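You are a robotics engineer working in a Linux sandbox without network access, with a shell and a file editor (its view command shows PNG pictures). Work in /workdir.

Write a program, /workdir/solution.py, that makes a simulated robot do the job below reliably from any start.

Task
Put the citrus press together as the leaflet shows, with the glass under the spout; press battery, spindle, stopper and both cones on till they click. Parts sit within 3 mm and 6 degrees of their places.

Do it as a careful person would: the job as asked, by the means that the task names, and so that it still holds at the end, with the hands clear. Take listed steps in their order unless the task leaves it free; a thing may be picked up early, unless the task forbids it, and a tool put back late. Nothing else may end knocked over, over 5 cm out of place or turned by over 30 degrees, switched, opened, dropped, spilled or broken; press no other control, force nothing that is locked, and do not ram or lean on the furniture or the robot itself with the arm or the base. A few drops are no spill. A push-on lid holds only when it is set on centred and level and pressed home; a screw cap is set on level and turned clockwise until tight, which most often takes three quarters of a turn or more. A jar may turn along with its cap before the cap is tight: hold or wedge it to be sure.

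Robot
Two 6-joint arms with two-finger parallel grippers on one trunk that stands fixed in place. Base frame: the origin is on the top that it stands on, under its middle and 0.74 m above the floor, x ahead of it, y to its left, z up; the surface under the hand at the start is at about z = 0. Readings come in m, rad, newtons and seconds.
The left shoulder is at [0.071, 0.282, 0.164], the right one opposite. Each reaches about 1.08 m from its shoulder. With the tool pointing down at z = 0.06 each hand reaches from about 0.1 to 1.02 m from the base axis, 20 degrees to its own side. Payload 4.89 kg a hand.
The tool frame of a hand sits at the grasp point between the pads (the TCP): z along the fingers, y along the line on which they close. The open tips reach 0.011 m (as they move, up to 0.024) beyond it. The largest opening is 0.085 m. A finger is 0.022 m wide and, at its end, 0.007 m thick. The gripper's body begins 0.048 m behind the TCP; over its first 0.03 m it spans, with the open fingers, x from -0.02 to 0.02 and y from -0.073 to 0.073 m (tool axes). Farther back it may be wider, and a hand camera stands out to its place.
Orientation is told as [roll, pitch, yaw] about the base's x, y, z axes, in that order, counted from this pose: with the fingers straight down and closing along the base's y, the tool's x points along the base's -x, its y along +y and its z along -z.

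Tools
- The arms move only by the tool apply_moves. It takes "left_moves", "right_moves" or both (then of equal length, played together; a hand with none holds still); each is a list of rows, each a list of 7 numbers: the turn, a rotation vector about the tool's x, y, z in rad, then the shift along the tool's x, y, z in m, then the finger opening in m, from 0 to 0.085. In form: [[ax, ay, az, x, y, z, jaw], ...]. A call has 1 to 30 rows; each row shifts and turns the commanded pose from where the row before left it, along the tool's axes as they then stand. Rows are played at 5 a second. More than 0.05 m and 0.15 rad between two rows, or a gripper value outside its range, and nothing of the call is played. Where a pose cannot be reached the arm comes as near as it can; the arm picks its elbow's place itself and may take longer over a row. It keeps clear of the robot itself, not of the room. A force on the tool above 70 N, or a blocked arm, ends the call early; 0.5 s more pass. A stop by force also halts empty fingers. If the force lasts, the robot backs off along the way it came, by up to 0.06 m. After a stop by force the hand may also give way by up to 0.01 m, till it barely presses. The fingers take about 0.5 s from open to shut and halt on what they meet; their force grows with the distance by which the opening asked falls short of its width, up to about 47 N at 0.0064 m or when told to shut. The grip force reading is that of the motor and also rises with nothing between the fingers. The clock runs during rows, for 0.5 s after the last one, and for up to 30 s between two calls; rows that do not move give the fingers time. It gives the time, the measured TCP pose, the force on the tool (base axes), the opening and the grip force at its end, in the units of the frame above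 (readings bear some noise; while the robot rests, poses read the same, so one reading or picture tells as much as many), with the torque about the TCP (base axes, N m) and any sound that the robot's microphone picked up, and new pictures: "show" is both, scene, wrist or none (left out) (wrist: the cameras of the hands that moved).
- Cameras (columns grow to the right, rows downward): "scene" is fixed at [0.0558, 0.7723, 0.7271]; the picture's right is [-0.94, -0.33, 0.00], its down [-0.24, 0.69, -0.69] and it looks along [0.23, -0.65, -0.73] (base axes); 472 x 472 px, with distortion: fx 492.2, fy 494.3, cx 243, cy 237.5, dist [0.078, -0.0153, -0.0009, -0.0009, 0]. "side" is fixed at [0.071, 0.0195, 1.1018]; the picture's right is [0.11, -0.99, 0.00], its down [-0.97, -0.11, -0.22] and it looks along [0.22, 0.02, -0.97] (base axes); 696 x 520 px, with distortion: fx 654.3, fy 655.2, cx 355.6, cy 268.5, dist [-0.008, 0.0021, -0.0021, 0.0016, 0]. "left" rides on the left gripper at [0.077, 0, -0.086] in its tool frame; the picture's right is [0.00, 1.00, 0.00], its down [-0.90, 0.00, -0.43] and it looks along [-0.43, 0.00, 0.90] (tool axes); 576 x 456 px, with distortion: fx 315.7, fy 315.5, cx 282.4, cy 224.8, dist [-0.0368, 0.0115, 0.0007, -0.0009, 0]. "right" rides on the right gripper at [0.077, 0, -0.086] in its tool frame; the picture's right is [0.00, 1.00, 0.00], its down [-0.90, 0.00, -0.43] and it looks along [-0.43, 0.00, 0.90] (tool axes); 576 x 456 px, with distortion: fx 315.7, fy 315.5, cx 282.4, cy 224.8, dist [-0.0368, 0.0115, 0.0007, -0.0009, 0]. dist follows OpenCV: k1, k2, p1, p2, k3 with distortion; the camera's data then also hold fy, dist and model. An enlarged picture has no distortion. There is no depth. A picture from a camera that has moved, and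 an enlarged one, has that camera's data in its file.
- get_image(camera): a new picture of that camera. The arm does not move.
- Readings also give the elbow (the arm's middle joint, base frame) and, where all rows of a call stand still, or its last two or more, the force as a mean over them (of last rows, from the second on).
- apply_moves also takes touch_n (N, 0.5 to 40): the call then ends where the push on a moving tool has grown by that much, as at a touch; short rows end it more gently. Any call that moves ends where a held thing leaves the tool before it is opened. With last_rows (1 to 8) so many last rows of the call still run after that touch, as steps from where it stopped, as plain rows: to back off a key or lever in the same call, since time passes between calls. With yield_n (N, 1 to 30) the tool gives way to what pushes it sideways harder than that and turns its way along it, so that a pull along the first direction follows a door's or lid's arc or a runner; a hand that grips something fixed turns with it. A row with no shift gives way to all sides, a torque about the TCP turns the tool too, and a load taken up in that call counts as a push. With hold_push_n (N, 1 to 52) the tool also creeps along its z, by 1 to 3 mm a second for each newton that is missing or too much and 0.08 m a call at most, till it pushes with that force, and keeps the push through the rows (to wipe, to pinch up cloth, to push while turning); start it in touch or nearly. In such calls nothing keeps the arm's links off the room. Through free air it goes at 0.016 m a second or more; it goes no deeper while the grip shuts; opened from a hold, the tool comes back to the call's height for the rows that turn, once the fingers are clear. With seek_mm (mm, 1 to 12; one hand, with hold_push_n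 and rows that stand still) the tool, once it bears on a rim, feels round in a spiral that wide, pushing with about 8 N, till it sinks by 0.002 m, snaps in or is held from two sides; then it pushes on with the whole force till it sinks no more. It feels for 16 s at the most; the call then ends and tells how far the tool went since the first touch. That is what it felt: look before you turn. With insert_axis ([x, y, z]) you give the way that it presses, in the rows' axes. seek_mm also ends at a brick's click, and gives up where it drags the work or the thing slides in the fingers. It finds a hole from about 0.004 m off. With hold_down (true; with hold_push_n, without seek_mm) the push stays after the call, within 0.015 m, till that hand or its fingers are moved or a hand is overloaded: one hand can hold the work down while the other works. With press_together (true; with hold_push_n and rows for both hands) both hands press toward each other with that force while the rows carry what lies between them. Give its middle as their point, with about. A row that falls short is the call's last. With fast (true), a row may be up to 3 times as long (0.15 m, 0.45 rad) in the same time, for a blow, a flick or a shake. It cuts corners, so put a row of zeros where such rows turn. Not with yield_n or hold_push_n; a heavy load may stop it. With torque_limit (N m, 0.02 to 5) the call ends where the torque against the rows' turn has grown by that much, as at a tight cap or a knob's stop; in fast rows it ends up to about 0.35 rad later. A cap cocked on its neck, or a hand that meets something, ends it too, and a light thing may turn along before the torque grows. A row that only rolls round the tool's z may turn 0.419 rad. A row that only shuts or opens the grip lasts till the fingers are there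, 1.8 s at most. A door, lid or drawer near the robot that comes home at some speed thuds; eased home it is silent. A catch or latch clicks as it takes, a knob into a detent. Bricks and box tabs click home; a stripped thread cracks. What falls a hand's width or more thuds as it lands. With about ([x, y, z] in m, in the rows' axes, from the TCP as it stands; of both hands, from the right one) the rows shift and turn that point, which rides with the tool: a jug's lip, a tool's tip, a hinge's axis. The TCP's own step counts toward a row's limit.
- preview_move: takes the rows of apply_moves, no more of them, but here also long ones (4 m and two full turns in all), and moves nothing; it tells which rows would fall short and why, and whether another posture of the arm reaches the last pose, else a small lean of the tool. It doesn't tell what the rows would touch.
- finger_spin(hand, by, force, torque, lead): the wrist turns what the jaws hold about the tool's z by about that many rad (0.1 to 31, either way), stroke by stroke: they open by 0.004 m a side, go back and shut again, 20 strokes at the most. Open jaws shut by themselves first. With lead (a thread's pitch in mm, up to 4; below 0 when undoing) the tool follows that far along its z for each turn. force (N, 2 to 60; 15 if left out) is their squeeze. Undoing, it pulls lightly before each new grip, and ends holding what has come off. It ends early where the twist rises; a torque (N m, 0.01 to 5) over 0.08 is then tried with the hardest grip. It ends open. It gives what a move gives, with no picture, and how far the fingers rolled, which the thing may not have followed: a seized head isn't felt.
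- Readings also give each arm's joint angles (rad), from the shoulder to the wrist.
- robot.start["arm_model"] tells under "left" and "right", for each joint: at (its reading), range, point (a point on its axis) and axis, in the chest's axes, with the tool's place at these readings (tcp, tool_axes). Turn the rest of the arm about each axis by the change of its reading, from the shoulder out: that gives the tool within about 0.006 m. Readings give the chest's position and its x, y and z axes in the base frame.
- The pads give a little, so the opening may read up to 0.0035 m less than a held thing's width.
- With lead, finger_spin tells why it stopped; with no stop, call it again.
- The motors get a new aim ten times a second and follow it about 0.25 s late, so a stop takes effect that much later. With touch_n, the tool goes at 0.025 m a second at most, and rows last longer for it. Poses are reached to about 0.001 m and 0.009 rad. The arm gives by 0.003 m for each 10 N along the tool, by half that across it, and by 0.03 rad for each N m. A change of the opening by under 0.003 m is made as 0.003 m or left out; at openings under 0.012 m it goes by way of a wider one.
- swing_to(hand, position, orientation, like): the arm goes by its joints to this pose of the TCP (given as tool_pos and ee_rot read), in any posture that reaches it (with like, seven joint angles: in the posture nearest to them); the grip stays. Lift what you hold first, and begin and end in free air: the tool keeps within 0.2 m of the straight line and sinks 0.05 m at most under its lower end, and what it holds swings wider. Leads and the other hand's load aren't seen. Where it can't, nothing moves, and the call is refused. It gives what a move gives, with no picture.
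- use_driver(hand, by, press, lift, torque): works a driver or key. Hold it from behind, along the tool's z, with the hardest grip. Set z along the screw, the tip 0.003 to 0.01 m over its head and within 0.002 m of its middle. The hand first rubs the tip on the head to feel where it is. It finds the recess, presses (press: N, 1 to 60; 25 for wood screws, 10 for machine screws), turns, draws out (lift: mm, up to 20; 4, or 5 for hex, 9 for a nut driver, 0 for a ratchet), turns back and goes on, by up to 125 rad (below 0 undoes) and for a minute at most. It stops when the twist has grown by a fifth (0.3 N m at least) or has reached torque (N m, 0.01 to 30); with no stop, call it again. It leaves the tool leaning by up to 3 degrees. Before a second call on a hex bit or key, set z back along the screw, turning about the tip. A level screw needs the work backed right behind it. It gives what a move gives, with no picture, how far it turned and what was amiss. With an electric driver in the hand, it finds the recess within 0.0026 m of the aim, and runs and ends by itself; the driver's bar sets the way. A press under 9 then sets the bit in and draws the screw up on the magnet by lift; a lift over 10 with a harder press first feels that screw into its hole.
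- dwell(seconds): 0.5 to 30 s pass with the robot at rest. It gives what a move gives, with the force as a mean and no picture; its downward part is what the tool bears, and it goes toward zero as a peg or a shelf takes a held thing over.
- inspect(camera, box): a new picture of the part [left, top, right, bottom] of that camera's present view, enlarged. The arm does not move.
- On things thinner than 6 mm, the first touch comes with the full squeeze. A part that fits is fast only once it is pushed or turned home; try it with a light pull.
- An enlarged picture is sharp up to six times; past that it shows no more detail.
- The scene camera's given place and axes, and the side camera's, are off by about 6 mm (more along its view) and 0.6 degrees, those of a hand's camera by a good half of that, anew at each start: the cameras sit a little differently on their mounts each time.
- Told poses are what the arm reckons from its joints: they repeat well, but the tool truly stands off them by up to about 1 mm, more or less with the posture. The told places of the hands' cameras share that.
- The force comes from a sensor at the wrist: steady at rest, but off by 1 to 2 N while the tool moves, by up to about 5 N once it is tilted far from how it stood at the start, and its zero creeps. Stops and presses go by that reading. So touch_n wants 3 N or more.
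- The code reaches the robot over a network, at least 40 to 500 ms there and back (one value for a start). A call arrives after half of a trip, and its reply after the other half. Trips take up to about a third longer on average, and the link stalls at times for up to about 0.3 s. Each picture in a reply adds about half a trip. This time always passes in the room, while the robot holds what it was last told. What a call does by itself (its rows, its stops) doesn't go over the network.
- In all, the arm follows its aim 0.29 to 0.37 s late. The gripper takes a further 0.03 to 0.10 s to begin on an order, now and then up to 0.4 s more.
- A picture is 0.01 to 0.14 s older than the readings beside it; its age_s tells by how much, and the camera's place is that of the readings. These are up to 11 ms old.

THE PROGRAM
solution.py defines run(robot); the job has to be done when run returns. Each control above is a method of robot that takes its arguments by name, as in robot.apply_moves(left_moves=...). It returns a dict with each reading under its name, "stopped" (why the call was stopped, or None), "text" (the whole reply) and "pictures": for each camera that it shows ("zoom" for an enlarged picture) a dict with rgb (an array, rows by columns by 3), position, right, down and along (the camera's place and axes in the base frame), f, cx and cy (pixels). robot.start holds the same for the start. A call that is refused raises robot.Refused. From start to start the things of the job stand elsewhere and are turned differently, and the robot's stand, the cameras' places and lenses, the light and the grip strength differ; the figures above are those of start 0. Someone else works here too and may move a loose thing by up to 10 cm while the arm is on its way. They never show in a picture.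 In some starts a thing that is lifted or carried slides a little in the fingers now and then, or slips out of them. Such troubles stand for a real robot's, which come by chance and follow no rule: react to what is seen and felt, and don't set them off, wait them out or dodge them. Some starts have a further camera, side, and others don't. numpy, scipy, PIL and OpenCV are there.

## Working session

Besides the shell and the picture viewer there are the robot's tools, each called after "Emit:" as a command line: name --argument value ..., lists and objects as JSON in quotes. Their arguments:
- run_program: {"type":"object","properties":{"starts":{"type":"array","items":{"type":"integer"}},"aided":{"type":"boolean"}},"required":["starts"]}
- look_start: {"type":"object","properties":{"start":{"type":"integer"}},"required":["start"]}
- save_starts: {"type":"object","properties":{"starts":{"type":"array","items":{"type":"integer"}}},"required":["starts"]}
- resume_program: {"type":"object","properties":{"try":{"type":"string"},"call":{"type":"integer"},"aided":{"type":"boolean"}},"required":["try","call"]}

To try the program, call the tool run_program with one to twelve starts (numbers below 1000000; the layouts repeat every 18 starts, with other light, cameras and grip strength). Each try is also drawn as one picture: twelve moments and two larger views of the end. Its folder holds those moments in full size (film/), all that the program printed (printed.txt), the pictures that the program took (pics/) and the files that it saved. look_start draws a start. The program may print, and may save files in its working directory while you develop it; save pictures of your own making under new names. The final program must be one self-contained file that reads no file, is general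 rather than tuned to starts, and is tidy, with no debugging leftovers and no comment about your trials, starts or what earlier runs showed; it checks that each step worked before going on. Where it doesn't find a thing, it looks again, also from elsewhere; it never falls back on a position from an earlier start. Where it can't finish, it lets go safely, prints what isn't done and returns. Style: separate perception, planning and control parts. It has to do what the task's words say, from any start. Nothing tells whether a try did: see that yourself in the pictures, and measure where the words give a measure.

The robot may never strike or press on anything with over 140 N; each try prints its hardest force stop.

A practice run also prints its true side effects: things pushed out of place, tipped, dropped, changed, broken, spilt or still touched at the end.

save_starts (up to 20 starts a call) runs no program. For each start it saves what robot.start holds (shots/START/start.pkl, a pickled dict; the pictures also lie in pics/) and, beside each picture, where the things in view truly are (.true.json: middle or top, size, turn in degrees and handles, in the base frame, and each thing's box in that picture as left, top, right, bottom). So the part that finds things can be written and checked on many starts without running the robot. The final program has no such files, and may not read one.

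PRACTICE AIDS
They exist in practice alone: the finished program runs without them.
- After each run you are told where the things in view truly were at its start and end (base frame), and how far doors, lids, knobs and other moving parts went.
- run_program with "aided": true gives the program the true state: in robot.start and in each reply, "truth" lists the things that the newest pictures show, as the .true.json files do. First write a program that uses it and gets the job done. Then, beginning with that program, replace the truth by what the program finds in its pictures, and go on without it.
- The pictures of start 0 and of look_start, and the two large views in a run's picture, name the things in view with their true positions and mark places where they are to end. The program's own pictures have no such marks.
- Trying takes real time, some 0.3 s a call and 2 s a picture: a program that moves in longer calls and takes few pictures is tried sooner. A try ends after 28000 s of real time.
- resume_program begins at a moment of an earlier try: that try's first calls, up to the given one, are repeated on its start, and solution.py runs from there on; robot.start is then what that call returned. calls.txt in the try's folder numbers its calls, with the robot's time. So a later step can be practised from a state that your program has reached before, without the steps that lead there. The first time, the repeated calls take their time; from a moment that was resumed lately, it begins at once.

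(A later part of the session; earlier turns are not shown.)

View /tmp/m.png

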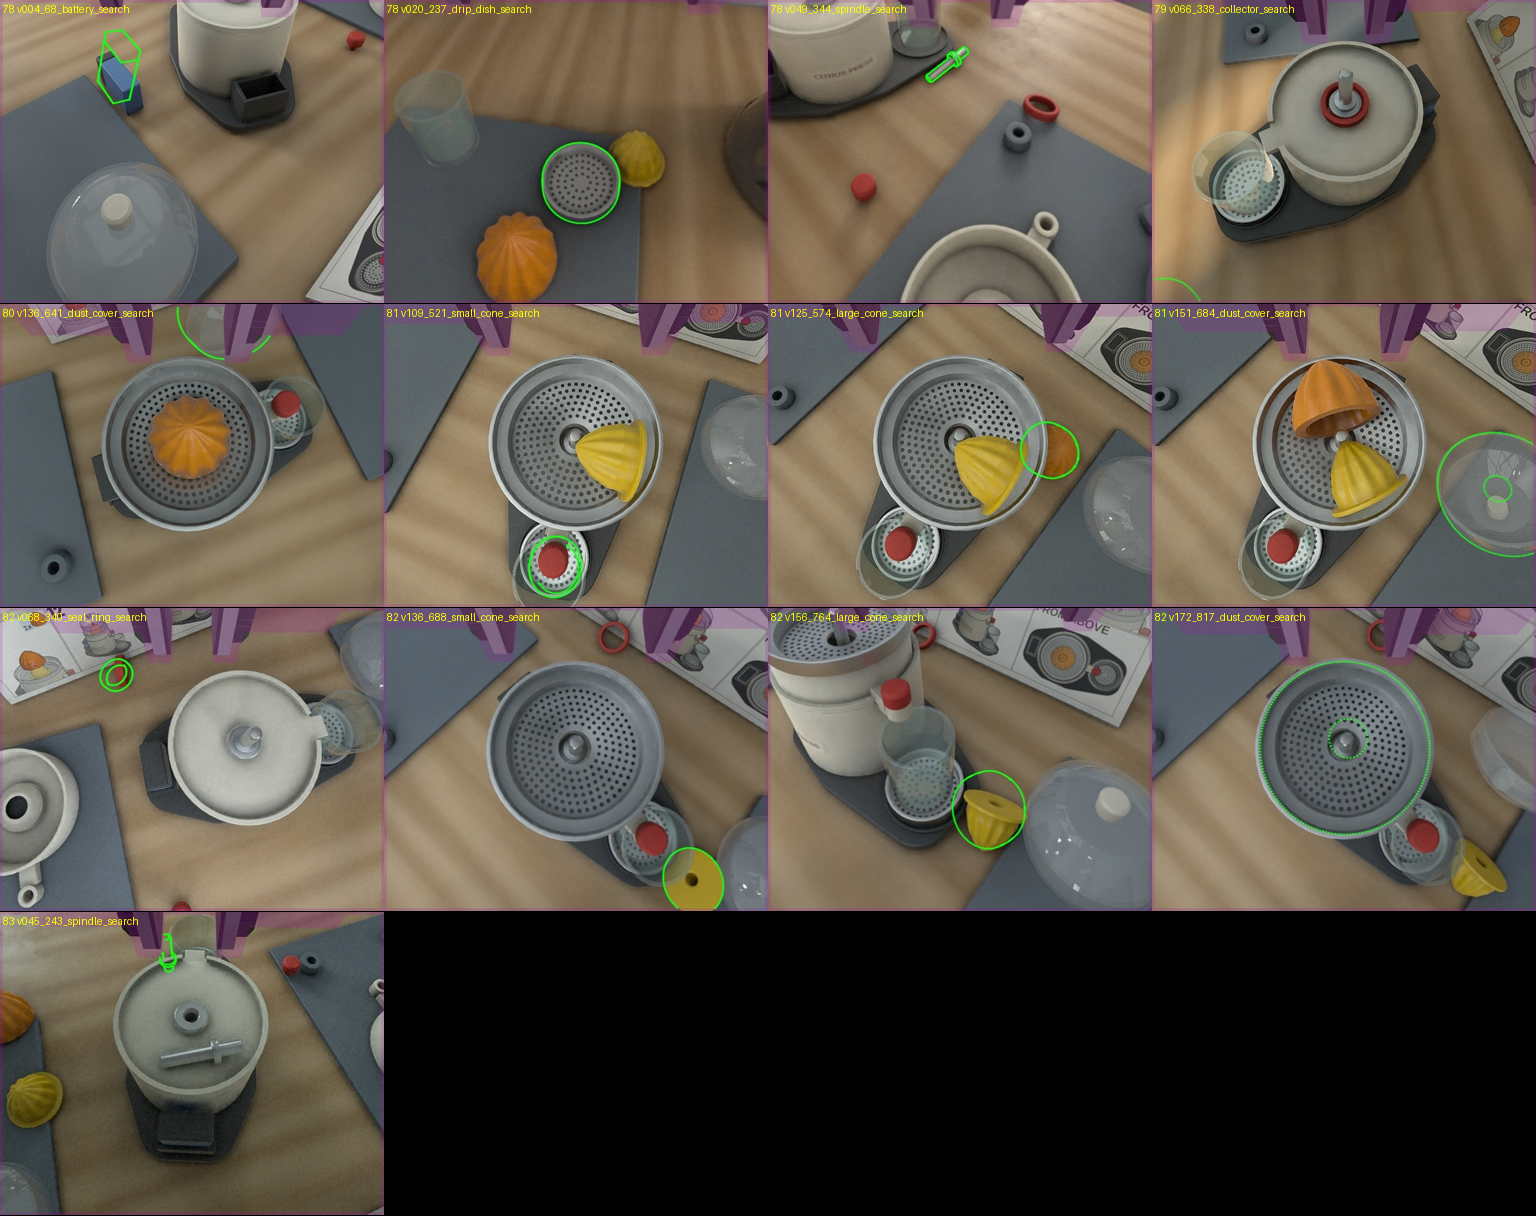

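```bash
cd /workdir/dev; wc -l s*.py; cat build.sh; cat s1_geometry.py s2_parts.py
```

```text
   285 s1_geometry.py
   260 s2_parts.py
   536 s3_perception.py
   508 s4_planning.py
   152 s5_control.py
   176 s6_scout.py
   340 s7_job.py
    10 scores.py
     5 sv.py
  2272 total
#!/bin/bash
# build.sh: dev build; build.sh RUN CALL [last part]: dev build for resuming; FINAL=1 build.sh: without the DEV lines
cd /workdir/dev
if [ -n "$FINAL" ]; then cat s[1-9]*_*.py | grep -v '# DEV$' > ../solution.py; else cat s[1-9]*_*.py dev.py $X > ../solution.py; fi
if [ -n "$1" ]; then d=$(ls -d /workdir/runs/*$1* | head -1); sed -i "s|_RESUME = None  # RESUME|_RESUME = ('$d', $2${3:+, '$3'})|" ../solution.py; fi
python3 -m py_compile ../solution.py && wc -l ../solution.py; rm -rf ../__pycache__
import math
from dataclasses import dataclass
from functools import cache, cached_property
from itertools import product

import cv2
import numpy as np
from scipy.optimize import least_squares
from scipy.spatial.transform import Rotation

# ======================================================================================
# Geometry: poses and solids
# ======================================================================================

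MM = 0.001
X, Y, Z = np.eye(3)
DOWN = np.diag([-1.0, 1.0, -1.0])       # tool axes with the fingers straight down
HANDS = ("left", "right")


def rot(vector):
    return cv2.Rodrigues(np.asarray(vector, float))[0]


def rotvec(matrix):
    return Rotation.from_matrix(matrix).as_rotvec()


def unit(v):
    v = np.asarray(v, float)
    return v / np.maximum(np.linalg.norm(v, axis=-1, keepdims=True), 1e-12)


def wrap(angle):
    return (angle + np.pi) % (2 * np.pi) - np.pi


def frame(position=(0, 0, 0), axes=np.eye(3)):
    pose = np.eye(4)
    pose[:3, :3], pose[:3, 3] = axes, position
    return pose


def inv(pose):
    return frame(-pose[:3, :3].T @ pose[:3, 3], pose[:3, :3].T)


def apply(pose, points):
    return np.asarray(points, float) @ pose[:3, :3].T + pose[:3, 3]


def shifted(pose, offset):
    return frame(pose[:3, 3] + offset, pose[:3, :3])


def turned(pose, vector, about):
    """The pose after a turn by a rotation vector about a point, both in the outer frame."""
    turn = rot(vector)
    return frame(about + turn @ (pose[:3, 3] - about), turn @ pose[:3, :3])


def angle_between(a, b):
    return math.atan2(np.linalg.norm(np.cross(a, b)), np.dot(a, b))


def turn_between(a, b):
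    """The shortest rotation vector that takes direction a to direction b."""
    axis = np.cross(a, b)
    if np.linalg.norm(axis) < 1e-9:
        axis = np.cross(a, X if abs(a[0]) < 0.9 else Y)
    return unit(axis) * angle_between(a, b)


def heading(vector):
    return math.atan2(vector[1], vector[0])


def gap(a, b):
    """Distance and angle between two poses."""
    return np.linalg.norm(a[:3, 3] - b[:3, 3]), np.linalg.norm(rotvec(a[:3, :3].T @ b[:3, :3]))


def between(a, b, share):
    turn = rot(share * rotvec(b[:3, :3] @ a[:3, :3].T))
    return frame(a[:3, 3] + share * (b[:3, 3] - a[:3, 3]), turn @ a[:3, :3])


def along_line(a, b, spacing):
    count = max(1, int(np.linalg.norm(b - a) / spacing))
    return a + np.outer((np.arange(count) + 0.5) / count, b - a)


def polygon_distance(points, corners):
    """Signed distance of 2D points from a closed polygon, below zero inside."""
    sides = np.roll(corners, -1, 0) - corners
    rel = points[:, None] - corners
    share = np.clip((rel * sides).sum(2) / np.maximum((sides ** 2).sum(1), 1e-12), 0, 1)
    distance = np.sqrt(((rel - share[..., None] * sides) ** 2).sum(2).min(1))
    straddles = (rel[..., 1] < 0) != (rel[..., 1] < sides[:, 1])
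    beside = (rel[..., 0] * sides[:, 1] - rel[..., 1] * sides[:, 0]) * sides[:, 1] < 0
    return np.where((straddles & beside).sum(1) % 2 == 1, -distance, distance)


class Lathe:
    """A solid of revolution about z.

    profile: its (radius, height) corners in mm, counter-clockwise. creases: the corners that
    show as a line even where they aren't on the silhouette. notch: half the angle of a gap at +x.
    """

    def __init__(self, profile, creases=(), centre=(0, 0), notch=0.0):
        self.profile = np.array(profile, float) * MM
        self.creases, self.notch = creases, notch
        self.centre = np.array([*centre, 0.0]) * MM
        self.sides = np.roll(self.profile, -1, 0) - self.profile
        self.normals = unit(self.sides[:, ::-1] * [1, -1])

    def outline(self, eye, spacing):
        """Points on the edges seen from eye: places, tangents and outward normals."""
        eye = eye - self.centre
        reach, bearing = math.hypot(eye[0], eye[1]), heading(eye)
        pieces = []
        for k, (r, z) in enumerate(self.profile):
            if r <= 0:
                continue
            count = max(8, int(2 * np.pi * r / spacing))
            angles = (np.arange(count) + 0.5) * 2 * np.pi / count
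            before, after = self.normals[k - 1], self.normals[k]
            ray = np.stack([reach * np.cos(angles - bearing) - r, np.full(count, eye[2] - z)], 1)
            convex = before[0] * after[1] - before[1] * after[0] > 0
            silhouette = ((ray @ before > 0) != (ray @ after > 0)) & convex
            keep = silhouette | ((k in self.creases) & (ray @ before > 0) & (ray @ after > 0))
            out = np.stack([np.cos(angles), np.sin(angles), np.zeros(count)], 1)[keep]
            middle = unit(before + after)
            pieces.append((r * out + z * Z, out[:, [1, 0, 2]] * [-1, 1, 0], middle[0] * out + middle[1] * Z))
        for (r, z), side, (nr, nz) in zip(self.profile, self.sides, self.normals):
            if nr < 1e-3 or np.linalg.norm(side) < spacing / 2:
                continue
            cosine = (nr * r - nz * (eye[2] - z)) / (nr * reach + 1e-12)
            for sign in (1, -1) if abs(cosine) < 1 else ():
                angle = bearing + sign * math.acos(cosine)
                out = np.array([math.cos(angle), math.sin(angle), 0])
                start, step = r * out + z * Z, side[0] * out + side[1] * Z
                places = along_line(start, start + step, spacing)
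                ones = np.ones((len(places), 1))
                pieces.append((places, ones * unit(step), ones * (nr * out + nz * Z)))
        places, tangents, normals = (np.concatenate(a) for a in zip(*pieces))
        keep = np.abs(np.arctan2(places[:, 1], places[:, 0])) >= self.notch
        return places[keep] + self.centre, tangents[keep], normals[keep]

    def hides(self, points, eye):
        start, ray = (points - self.centre)[:, None], (eye - points)[:, None]
        (r0, z0), (nr, nz) = self.profile.T, self.normals.T
        flat = np.abs(nr) < 1e-6
        p, q = nr * r0 - nz * (start[..., 2] - z0), -nz * ray[..., 2]
        a = nr ** 2 * (ray[..., :2] ** 2).sum(2) - q * q
        b = nr ** 2 * (ray[..., :2] * start[..., :2]).sum(2) - p * q
        c = nr ** 2 * (start[..., :2] ** 2).sum(2) - p * p
        disc = np.where(flat, 0.0, b * b - a * c)
        root, hidden = np.sqrt(np.maximum(disc, 0)), np.zeros(len(points), bool)
        for sign in (1, -1):
            t = (sign * root - b) / np.where(np.abs(a) < 1e-14, 1e-14, a)
            hit = start + t[..., None] * ray
            dr, dz = np.hypot(hit[..., 0], hit[..., 1]) - r0, hit[..., 2] - z0
            share = (dr * self.sides[:, 0] + dz * self.sides[:, 1]) / (self.sides ** 2).sum(1)
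            on_side = (disc >= 0) & (share >= 0) & (share <= 1) & (np.abs(dr * nr + dz * nz) < 1e-5)
            hidden |= (on_side & (t > 0) & (t < 1)).any(1)
        return hidden

    def distance(self, points):
        rel = points - self.centre
        return polygon_distance(np.stack([np.hypot(rel[:, 0], rel[:, 1]), rel[:, 2]], 1), self.profile)

    def corners(self):
        angles = np.linspace(0, 2 * np.pi, 24, endpoint=False)
        out = np.stack([np.cos(angles), np.sin(angles), 0 * angles], 1)
        return np.concatenate([r * out + z * Z for r, z in self.profile if r > 0]) + self.centre


class Prism:
    """A convex upright prism: corners in mm, counter-clockwise, between two heights.

    rounding: the radius of its edges, by which its silhouette draws in.
    """

    def __init__(self, corners, bottom, top, creases=True, rounding=0.0):
        self.plan, self.bottom, self.top = np.array(corners, float) * MM, bottom * MM, top * MM
        self.creases, self.rounding = creases, rounding * MM
        sides = np.roll(self.plan, -1, 0) - self.plan
        walls = unit(np.c_[sides[:, 1], -sides[:, 0], np.zeros(len(sides))])
        self.normals = np.r_[walls, [Z, -Z]]
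        self.offsets = np.r_[(walls[:, :2] * self.plan).sum(1), self.top, -self.bottom]

    def outline(self, eye, spacing):
        count, pieces = len(self.plan), []
        facing = self.normals @ eye > self.offsets
        for k in range(count):
            a, b = self.plan[k], self.plan[(k + 1) % count]
            for start, end, other in (((*a, self.top), (*b, self.top), count),
                                      ((*a, self.bottom), (*b, self.bottom), count + 1),
                                      ((*a, self.bottom), (*a, self.top), (k - 1) % count)):
                if facing[k] != facing[other] or (self.creases and facing[k]):
                    start, end = np.array(start), np.array(end)
                    places = along_line(start, end, spacing)
                    ones = np.ones((len(places), 1))
                    pieces.append((places, ones * unit(end - start), ones * (self.normals[k] + self.normals[other])))
        places, tangents, corners = (np.concatenate(a) for a in zip(*pieces))
        outward = unit(np.cross(tangents, places - eye))
        outward *= np.sign((outward * corners).sum(1, keepdims=True))
        return places + self.rounding * (outward - corners), tangents, unit(corners)

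    def hides(self, points, eye):
        rate = (eye - points) @ self.normals.T
        t = (self.offsets - self.rounding / 3 - points @ self.normals.T) / np.where(np.abs(rate) < 1e-12, 1e-12, rate)
        enter, leave = np.where(rate < 0, t, 0).max(1), np.where(rate >= 0, t, 1).min(1)
        return np.maximum(enter, 0) < np.minimum(leave, 1)

    def distance(self, points):
        beyond = points @ self.normals.T - self.offsets
        side, end = beyond[:, :-2].max(1), beyond[:, -2:].max(1)
        return np.hypot(np.maximum(side, 0), np.maximum(end, 0)) + np.minimum(np.maximum(side, end), 0)

    def corners(self):
        rim = np.concatenate([np.linspace(a, b, 3, endpoint=False)
                              for a, b in zip(self.plan, np.roll(self.plan, -1, 0))])
        return np.concatenate([np.c_[rim, np.full(len(rim), z)] for z in (self.bottom, self.top)])


class Lines:
    """Straight edges, each from one point to another (mm), that always show and hide nothing."""

    def __init__(self, *ends):
        self.ends = np.array(ends, float) * MM

    def outline(self, eye, spacing):
        runs = [along_line(a, b, spacing) for a, b in self.ends]
        tangents = np.repeat(unit(self.ends[:, 1] - self.ends[:, 0]), [len(run) for run in runs], 0)
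        return np.concatenate(runs), tangents, 0 * tangents

    def hides(self, points, eye):
        return np.zeros(len(points), bool)

    def corners(self):
        return self.ends.reshape(-1, 3)


def box(xs, ys, zs, **more):
    return Prism([(xs[0], ys[0]), (xs[1], ys[0]), (xs[1], ys[1]), (xs[0], ys[1])], *zs, **more)


def cylinder(radius, bottom, top, **more):
    return Lathe([(0, bottom), (radius, bottom), (radius, top), (0, top)], **more)


class Shape:
    """A union of solids in a frame of its own.

    tints: the colours of its first solids. clear: the solids that hide nothing. flutes: how far
    its true outline wavers about theirs (mm).
    """

    def __init__(self, *solids, tints=(), clear=(), flutes=0.0):
        self.solids, self.tints, self.flutes = solids, tints, flutes * MM
        self.opaque = [solid for k, solid in enumerate(solids) if k not in clear]
        self.points = np.concatenate([s.corners() for s in solids])
        self.low, self.high = self.points.min(0), self.points.max(0)
        self.middle = (self.low + self.high) / 2
        self.radius = np.linalg.norm(self.points - self.middle, axis=1).max()

    def outline(self, eye, spacing):
        """Points on the visible edges: places, tangents, outward normals and the solid of each."""
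        pieces = [solid.outline(eye, spacing) for solid in self.solids]
        owners = np.repeat(np.arange(len(pieces)), [len(piece[0]) for piece in pieces])
        places, tangents, normals = (np.concatenate(a) for a in zip(*pieces))
        keep = ~self.hides(places + 0.2 * MM * normals, eye)
        return places[keep], tangents[keep], normals[keep], owners[keep]

    def hides(self, points, eye):
        hidden = np.zeros(len(points), bool)
        for solid in self.opaque:
            hidden |= solid.hides(points, eye)
        return hidden

    def distance(self, points):
        return np.min([s.distance(points) for s in self.solids], 0)


# ======================================================================================
# The press and its parts (mm). Each part's frame has z up and its origin at the foot, as assembled.
# ======================================================================================

BOARD_TOP = 8 * MM

FOOT = [(-95.5, -22), (-93.5, -31), (-86, -39), (-30, -65), (30, -65), (122, -41.5), (133, -34),
        (137.5, -22)]
FOOT += [(x, -y) for x, y in reversed(FOOT)]

BASE = Shape(
    Prism(FOOT, 0.5, 11.5, creases=False),
    cylinder(60.9, 11.5, 99.7, creases=(1,)),
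    Lathe([(57, 99.7), (60.9, 99.7), (60.9, 105.4), (57, 105.4)], creases=(2, 3), notch=0.2),
    Lathe([(5.3, 99.7), (12.9, 99.7), (12.9, 105.4), (6.2, 105.4), (5.3, 104.5)], creases=(1, 4)),
    box((60, 69.8), (-9, 9), (93, 99.7)),
    box((-89.7, -86.2), (-24, 24), (11.5, 43.5), creases=False),
    box((-64.8, -61.3), (-24, 24), (11.5, 43.5), creases=False),
    box((-89.7, -61.3), (20.7, 24), (11.5, 43.5), creases=False),
    box((-89.7, -61.3), (-24, -20.7), (11.5, 43.5), creases=False),
    Lathe([(34.7, 11.5), (37, 11.5), (37, 14.7), (34.7, 14.7)], creases=(3,), centre=(100, 0)))

LEAFLET = Shape(Prism([(0, 0), (190, 0), (190, 262), (186, 265)], -210, 210), tints=("plain",))
LEAFLET_UPRIGHT = frame(axes=np.array([[1.0, 0, 0], [0, 0, -1], [0, 1, 0]]))
BOARD = Shape(box((-125, 125), (-145, 145), (0, 8), creases=False), tints=("plain",))
SOCKET = Shape(Lathe([(5.5, 0), (15, 0), (12.5, 13.5), (5.5, 13.5)], creases=(2, 3)))

ANY_PITCH = tuple(range(-180, 180, 10))
LEANING = tuple(range(-48, 49, 8))
SLANTING = tuple(sign * pitch for pitch in range(36, 61, 6) for sign in (1, -1))


@dataclass(frozen=True)
class Grip:
    """A place on a part that the pads can pinch (mm)."""
    width: float
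    low: float                  # the pads bear on the part from this height ...
    high: float                 # ... to this one
    wall: float = 0.0           # radius of the wall that is pinched; 0 for a grip right across
    azimuths: tuple = ()        # closing directions in degrees; none where any will do
    pitches: tuple = LEANING    # angles of the fingers from the part's downward axis, in degrees
    by_corner: bool = False     # with a corner of the pads, as a whole pad would wedge in the part
    squeeze: float = 10.0       # how far the opening asked falls short of the width
    plays: tuple = (15, 9, 5)   # how much wider the fingers may be on their way to it, the best first
    parting: float = 8.0        # how much wider they let go of it
    cost: float = 0.0

    @property
    def release(self):
        return (self.width + self.parting) * MM


@dataclass(frozen=True)
class Part:
    name: str
    shape: Shape
    seat: tuple                 # place of its origin in the base's frame (mm)
    grips: tuple
    onto: str = "base"          # the part that takes it
    rests: tuple = (0,)         # tilts of its axis at which it lies still, in degrees
    upsets: tuple = (180,)      # further ones, after a fall
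    stopovers: tuple = (0,)     # those in which it may be put down to change the grasp
    symmetry: int = 0           # how many turns about z look alike; 0 for a round part
    entry: float = 10.0         # how far above the end of its way in it first meets the press (mm)
    drop: tuple = ()            # where the fingers can't follow it home: it is let go so far aside and above (mm)
    clicks: bool = False
    shiny: bool = False         # from afar it shows by its highlight rather than by its outline
    turns_over: bool = False    # alike either way up

    @property
    def height(self):
        return self.shape.points[:, 2].max()


PARTS = (
    Part("battery", Shape(box((-10, 10), (-20, 20), (0, 52), creases=False, rounding=2),
                          box((-10, 10), (-20, 20), (52, 64), creases=False, rounding=2), tints=("blue", "dark")),
         (-75.5, 0, 15),
         (Grip(40, 42, 64, azimuths=(90, 270), pitches=ANY_PITCH),
          Grip(40, 21, 43, azimuths=(90, 270), pitches=ANY_PITCH, cost=1),
          Grip(20, 42, 64, azimuths=(0, 180), pitches=ANY_PITCH, cost=1)),
         rests=(0, 90, 180), upsets=(78, 102), stopovers=(0, 90), symmetry=2, entry=29, clicks=True),
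    Part("drip dish", Shape(Lathe([(0, 0), (32.2, 0), (32.9, 12.7), (30.1, 12.7), (30.1, 2.8), (0, 2.8)],
                                  creases=(2, 3, 4))),
         (100, 0, 12), (Grip(66, 3, 12.5),), entry=3),
    Part("glass", Shape(Lathe([(0, 0), (26, 0), (27.8, 71.6), (25, 71.6), (23, 6), (0, 6)], creases=(2, 3)),
                        cylinder(23, 5.9, 6), clear=(0, 1)),
         (100, 0, 15), (Grip(55, 48, 72, pitches=ANY_PITCH, squeeze=4),
                        Grip(54, 26, 50, pitches=ANY_PITCH, squeeze=4, cost=1)),
         upsets=(88.5, 180), stopovers=(0, 88.5), entry=10),
    Part("spindle", Shape(Lathe([(0, 0), (3.8, 0), (4.9, 1.1), (4.9, 18), (8.9, 18), (8.9, 23), (5, 23),
                                 (5, 60.5), (3.5, 62), (0, 62)], creases=(1, 4, 5, 8))),
         (0, 0, 88), (Grip(10, 38, 60, pitches=ANY_PITCH), Grip(10, 26, 46, pitches=ANY_PITCH, cost=0.5),
                      Grip(10, 1, 16, pitches=ANY_PITCH, cost=2)),
         rests=(96,), upsets=(0, 78, 108), stopovers=(96,), entry=18, clicks=True, shiny=True),
    Part("seal ring", Shape(Lathe([(14.5, 0), (18, 0), (19, 1), (19, 7.7), (17.9, 8.8), (14.5, 8.8)],
                                  creases=(5,)), tints=("red",)),
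         (0, 0, 100), (Grip(7, 0.8, 8, wall=15.5, pitches=SLANTING, by_corner=True, plays=(14, 9), parting=6),),
         entry=36, drop=(7.2, 14), turns_over=True),
    Part("collector", Shape(
        Lathe([(20, 0), (55.8, 0), (55.8, 33.6), (52.9, 33.6), (52.9, 3), (22.9, 3), (22.9, 10.8),
               (14.1, 17.4), (10.9, 17.4), (10.9, 16), (20, 9)], creases=(2, 3, 6, 8)),
        box((55, 72), (-8, 8), (0.3, 9.6)),
        Lathe([(4.9, 0), (8.9, 0), (8.9, 13), (4.9, 13)], creases=(2, 3), centre=(80, 0))),
         (0, 0, 100), (Grip(3.5, 15, 34, wall=54.4, plays=(17, 11), parting=9.5),), symmetry=1, entry=6),
    Part("stopper", Shape(Lathe([(0, 0), (3.4, 0), (4.4, 1), (4.4, 11.2), (9.9, 11.2), (9.9, 22), (8.6, 23.4),
                                 (0, 23.4)]), tints=("red",)),
         (80, 0, 103), (Grip(20, 12, 22, pitches=ANY_PITCH),), "collector",
         rests=(0, 180), upsets=(64, 90), stopovers=(0, 90), entry=10, clicks=True),
    Part("sieve", Shape(Lathe([(12, 0), (49, 0), (50, 1), (50, 14), (57.7, 14), (57.7, 27), (54.9, 27),
                               (54.9, 17), (47, 17), (47, 3), (12, 3)], creases=(5, 6, 7, 8, 10))),
         (0, 0, 120), (Grip(3.5, 19, 27, wall=56.3, plays=(17, 11), parting=9.5),), "collector", entry=14),
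    Part("small cone", Shape(Lathe([(0, 0), (25.9, 0), (25.9, 2.3), (21, 2.3), (20.7, 12), (16.5, 22.4),
                                    (10.3, 30), (2, 37), (0, 37)], creases=(2,)), tints=("yellow",), flutes=0.5),
         (0, 0, 126), (Grip(42, 4, 14),), entry=24, clicks=True),
    Part("large cone", Shape(Lathe([(0, 0), (28.8, 0), (28.2, 8.2), (26.7, 17.7), (21.8, 27.2), (14, 38.5), (2, 48),
                                    (0, 48)]), tints=("orange",), flutes=0.8),
         (0, 0, 129), (Grip(57, 2.5, 12),), entry=34, clicks=True),
    Part("dust cover", Shape(Lathe([(0, 0), (54.1, 0), (53.1, 25.4), (43, 36), (31.2, 46), (0, 46)]),
                             Lathe([(0, 45.7), (9, 45.7), (10, 59.5), (7.5, 62), (0, 62)], creases=(2,)), clear=(0,)),
         (0, 0, 137), (Grip(20, 49, 60),), "sieve", entry=10),
)
PART = {part.name: part for part in PARTS}


def seat_pose(part, base):
    return base @ frame(np.array(part.seat) * MM)


# ======================================================================================
# The robot's build
# ======================================================================================

JAW_MAX = 0.085
CAMERA_MOUNT = frame((0.077, 0, -0.086), np.array([[0, -0.902, -0.431], [1, 0, 0], [0, -0.431, 0.902]])
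                     / [1, math.hypot(0.902, 0.431), math.hypot(0.902, 0.431)])
PAD_EDGES = Shape(Lines(*[[(x, side * y, z) for x, y, z in ends] for side in (1, -1) for ends in (
    ((11, 43.9, -25.4), (11, 43.9, 7)), ((11, 49.1, -25.4), (11, 49.1, 7)), ((11, 44.6, -26.4), (11, 48.4, -26.4)),
    ((-10.8, 42.55, -25.4), (-10.8, 42.55, 7)), ((-6, 42.55, 10.85), (6, 42.55, 10.85)))]))     # with the jaws open


def tip_reach(opening):
    """How far the fingertips stand beyond the TCP; they swing back as they open."""
    link = 0.06
    return 0.024 - link + math.sqrt(link ** 2 - (opening / 2 - 0.005) ** 2)


def finger_shape(opening):
    """The fingers as solids in the tool frame, for telling what they hide."""
    half, tip = opening / 2 / MM, tip_reach(opening) / MM
    solids = []
    for s in (1, -1):
        solids.append(box((-12, 12), sorted((s * (half - 0.3), s * (half + 9.5))), (tip - 40, tip + 1)))
        solids.append(box((-21, 21), sorted((s * (half + 1), s * (half + 33))), (tip - 75, tip - 33)))
    return Shape(*solids, box((-38, 38), (-40, 40), (-120, -62)))


@cache
def hand_spheres(opening):
    """The gripper and its camera as spheres in the tool frame: x, y, z, radius, margin to keep."""
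    half, tip = opening / 2, tip_reach(opening)
    spheres = []
    for s in (1, -1):
        for x, back in product((-0.0105, -0.005, 0, 0.005, 0.0105), (0.0005, 0.006, 0.013, 0.022, 0.032)):
            spheres += [(x, s * (half + out), tip - back, 0.0005, 0.0008) for out in (0.0005, 0.0061)]
        for x, (out, back) in product((-0.007, 0, 0.007), ((0.009, 0.004), (0.0113, 0.01), (0.0118, 0.019),
                                                           (0.012, 0.028))):
            spheres.append((x, s * (half + out), tip - back, 0.0005, 0.0005))
        for x in (-0.007, 0.007):
            spheres += [(x, s * (half + 0.008), tip - 0.038, 0.007, 0.0015),
                        (x, s * (half + 0.017), tip - 0.046, 0.007, 0.002),
                        (x, s * (half + 0.025), tip - 0.054, 0.008, 0.002),
                        (x, s * (half / 2 + 0.043), -0.064, 0.012, 0.003), (x, s * 0.052, -0.083, 0.016, 0.003)]
        for x in (-0.012, 0, 0.012):
            spheres += [(x, s * (half + 0.007), tip - 0.046, 0.008, 0.002),
                        (x, s * (half / 2 + 0.01), -0.058, 0.008, 0.002)]
        spheres += [(x, s * 0.018, -0.083, 0.02, 0.003) for x in (-0.014, 0.014)]
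    spheres += [(0, 0, -0.108, 0.04, 0.004), (0, 0, -0.135, 0.042, 0.005), (0.05, 0, -0.11, 0.015, 0.006),
                (0.081, 0, -0.095, 0.027, 0.008)]
    return np.array(spheres)


class Chain:
    """Kinematics of one arm, with the elbow up and the wrist as it stands at the start."""

    UPPER, FORE, OFFSET, WRIST, TOOL = 0.425, 0.392, 0.134, 0.1, 0.242

    def __init__(self, hand, start):
        model = start["arm_model"][hand]
        self.side = 1 if hand == "right" else -1
        self.shoulder = np.array(start["chest position"]) + model["point"][0]
        self.low, self.high = np.delete(np.array(model["range"]), 2, 0).T + [[0.05], [-0.05]]
        self.low[2], self.low[4], self.high[4] = 0.3, 0.3, np.pi - 0.3      # off the singular postures

    def joints_at(self, qs):
        """Sideways axis, elbow, three wrist points and tool poses for rows of joint angles."""
        qs = np.atleast_2d(qs)
        azimuth = self.side * qs[:, :1]
        ahead = np.cos(azimuth) * X + np.sin(azimuth) * Y
        aside = self.side * (np.cos(azimuth) * Y - np.sin(azimuth) * X)

        def leaning(angle):
            return np.sin(angle)[:, None] * ahead + np.cos(angle)[:, None] * Z

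        elbow = self.shoulder + self.UPPER * leaning(qs[:, 1])
        first = elbow + self.FORE * leaning(qs[:, 1] + qs[:, 2])
        second = first + self.OFFSET * aside
        lean = qs[:, 1] + qs[:, 2] - qs[:, 3] + np.pi / 2
        link = leaning(lean)
        third = second + self.WRIST * link
        tz = np.cos(qs[:, 4:5]) * aside + np.sin(qs[:, 4:5]) * leaning(lean + np.pi / 2)
        tx = -np.cos(qs[:, 5:]) * link - self.side * np.sin(qs[:, 5:]) * np.cross(tz, link)
        tools = np.tile(np.eye(4), (len(qs), 1, 1))
        tools[:, :3] = np.stack([tx, np.cross(tz, tx), tz, third + self.TOOL * tz], 2)
        return aside, elbow, first, second, third, tools

    def forward(self, qs):
        return self.joints_at(qs)[-1]

    def inverse(self, poses):
        """Joint angles for tool poses; rows of NaN where there are none."""
        poses = np.reshape(poses, (-1, 4, 4))
        tx, tz = poses[:, :3, 0], poses[:, :3, 2]
        third = poses[:, :3, 3] - self.TOOL * tz - self.shoulder
        reach = np.hypot(third[:, 0], third[:, 1])
        azimuth = (np.arctan2(third[:, 1], third[:, 0])
                   - self.side * np.arcsin(np.minimum(self.OFFSET / reach, 1)))[:, None]
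        ahead = np.cos(azimuth) * X + np.sin(azimuth) * Y
        aside = self.side * (np.cos(azimuth) * Y - np.sin(azimuth) * X)
        lean = np.arctan2((tz * ahead).sum(1), tz[:, 2]) - np.pi / 2
        link = np.sin(lean)[:, None] * ahead + np.cos(lean)[:, None] * Z
        second = third - self.WRIST * link
        out, up = (second * ahead).sum(1), second[:, 2]
        cosine = (out ** 2 + up ** 2 - self.UPPER ** 2 - self.FORE ** 2) / (2 * self.UPPER * self.FORE)
        bend = np.arccos(np.clip(cosine, -1, 1))
        lift = np.arctan2(out, up) - np.arctan2(self.FORE * np.sin(bend), self.UPPER + self.FORE * np.cos(bend))
        qs = np.stack([self.side * azimuth[:, 0], lift, bend, wrap(lift + bend + np.pi / 2 - lean - 1.8) + 1.8,
                       np.arccos(np.clip((tz * aside).sum(1), -1, 1)),
                       self.side * np.arctan2(-(tx * np.cross(tz, link)).sum(1), -(tx * link).sum(1))], 1)
        qs[(reach < self.OFFSET + 0.03) | (qs < self.low).any(1) | (qs > self.high).any(1)] = np.nan
        return qs

    def link_spheres(self, qs):
        """Spheres round the links, from the pedestal out: centres, radii, and the link of each."""
        aside, elbow, first, second, third, tools = self.joints_at(qs)
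        shoulder = self.shoulder + 0 * elbow
        link, tz = (third - second) / self.WRIST, tools[:, :3, 2]
        tubes = ((shoulder - 0.13 * Z, shoulder + 0.015 * Z, 0.072, 3, 0),
                 (shoulder + 0.08 * aside, shoulder + 0.16 * aside, 0.068, 2, 0),
                 (shoulder + 0.138 * aside, elbow + 0.138 * aside, 0.058, 9, 0),
                 (elbow, elbow + 0.16 * aside, 0.066, 4, 1),
                 (elbow + 0.007 * aside, first + 0.007 * aside, 0.047, 9, 1),
                 (first - 0.02 * aside, second, 0.047, 5, 2),
                 (second - 0.03 * link, third, 0.047, 4, 2),
                 (third - 0.03 * tz, third + 0.08 * tz, 0.046, 4, 3))
        centres = np.concatenate([np.linspace(a, b, n, axis=1) for a, b, _, n, _ in tubes], 1)
        counts = [tube[3] for tube in tubes]
        return centres, np.repeat([t[2] for t in tubes], counts), np.repeat([t[4] for t in tubes], counts), tools
```

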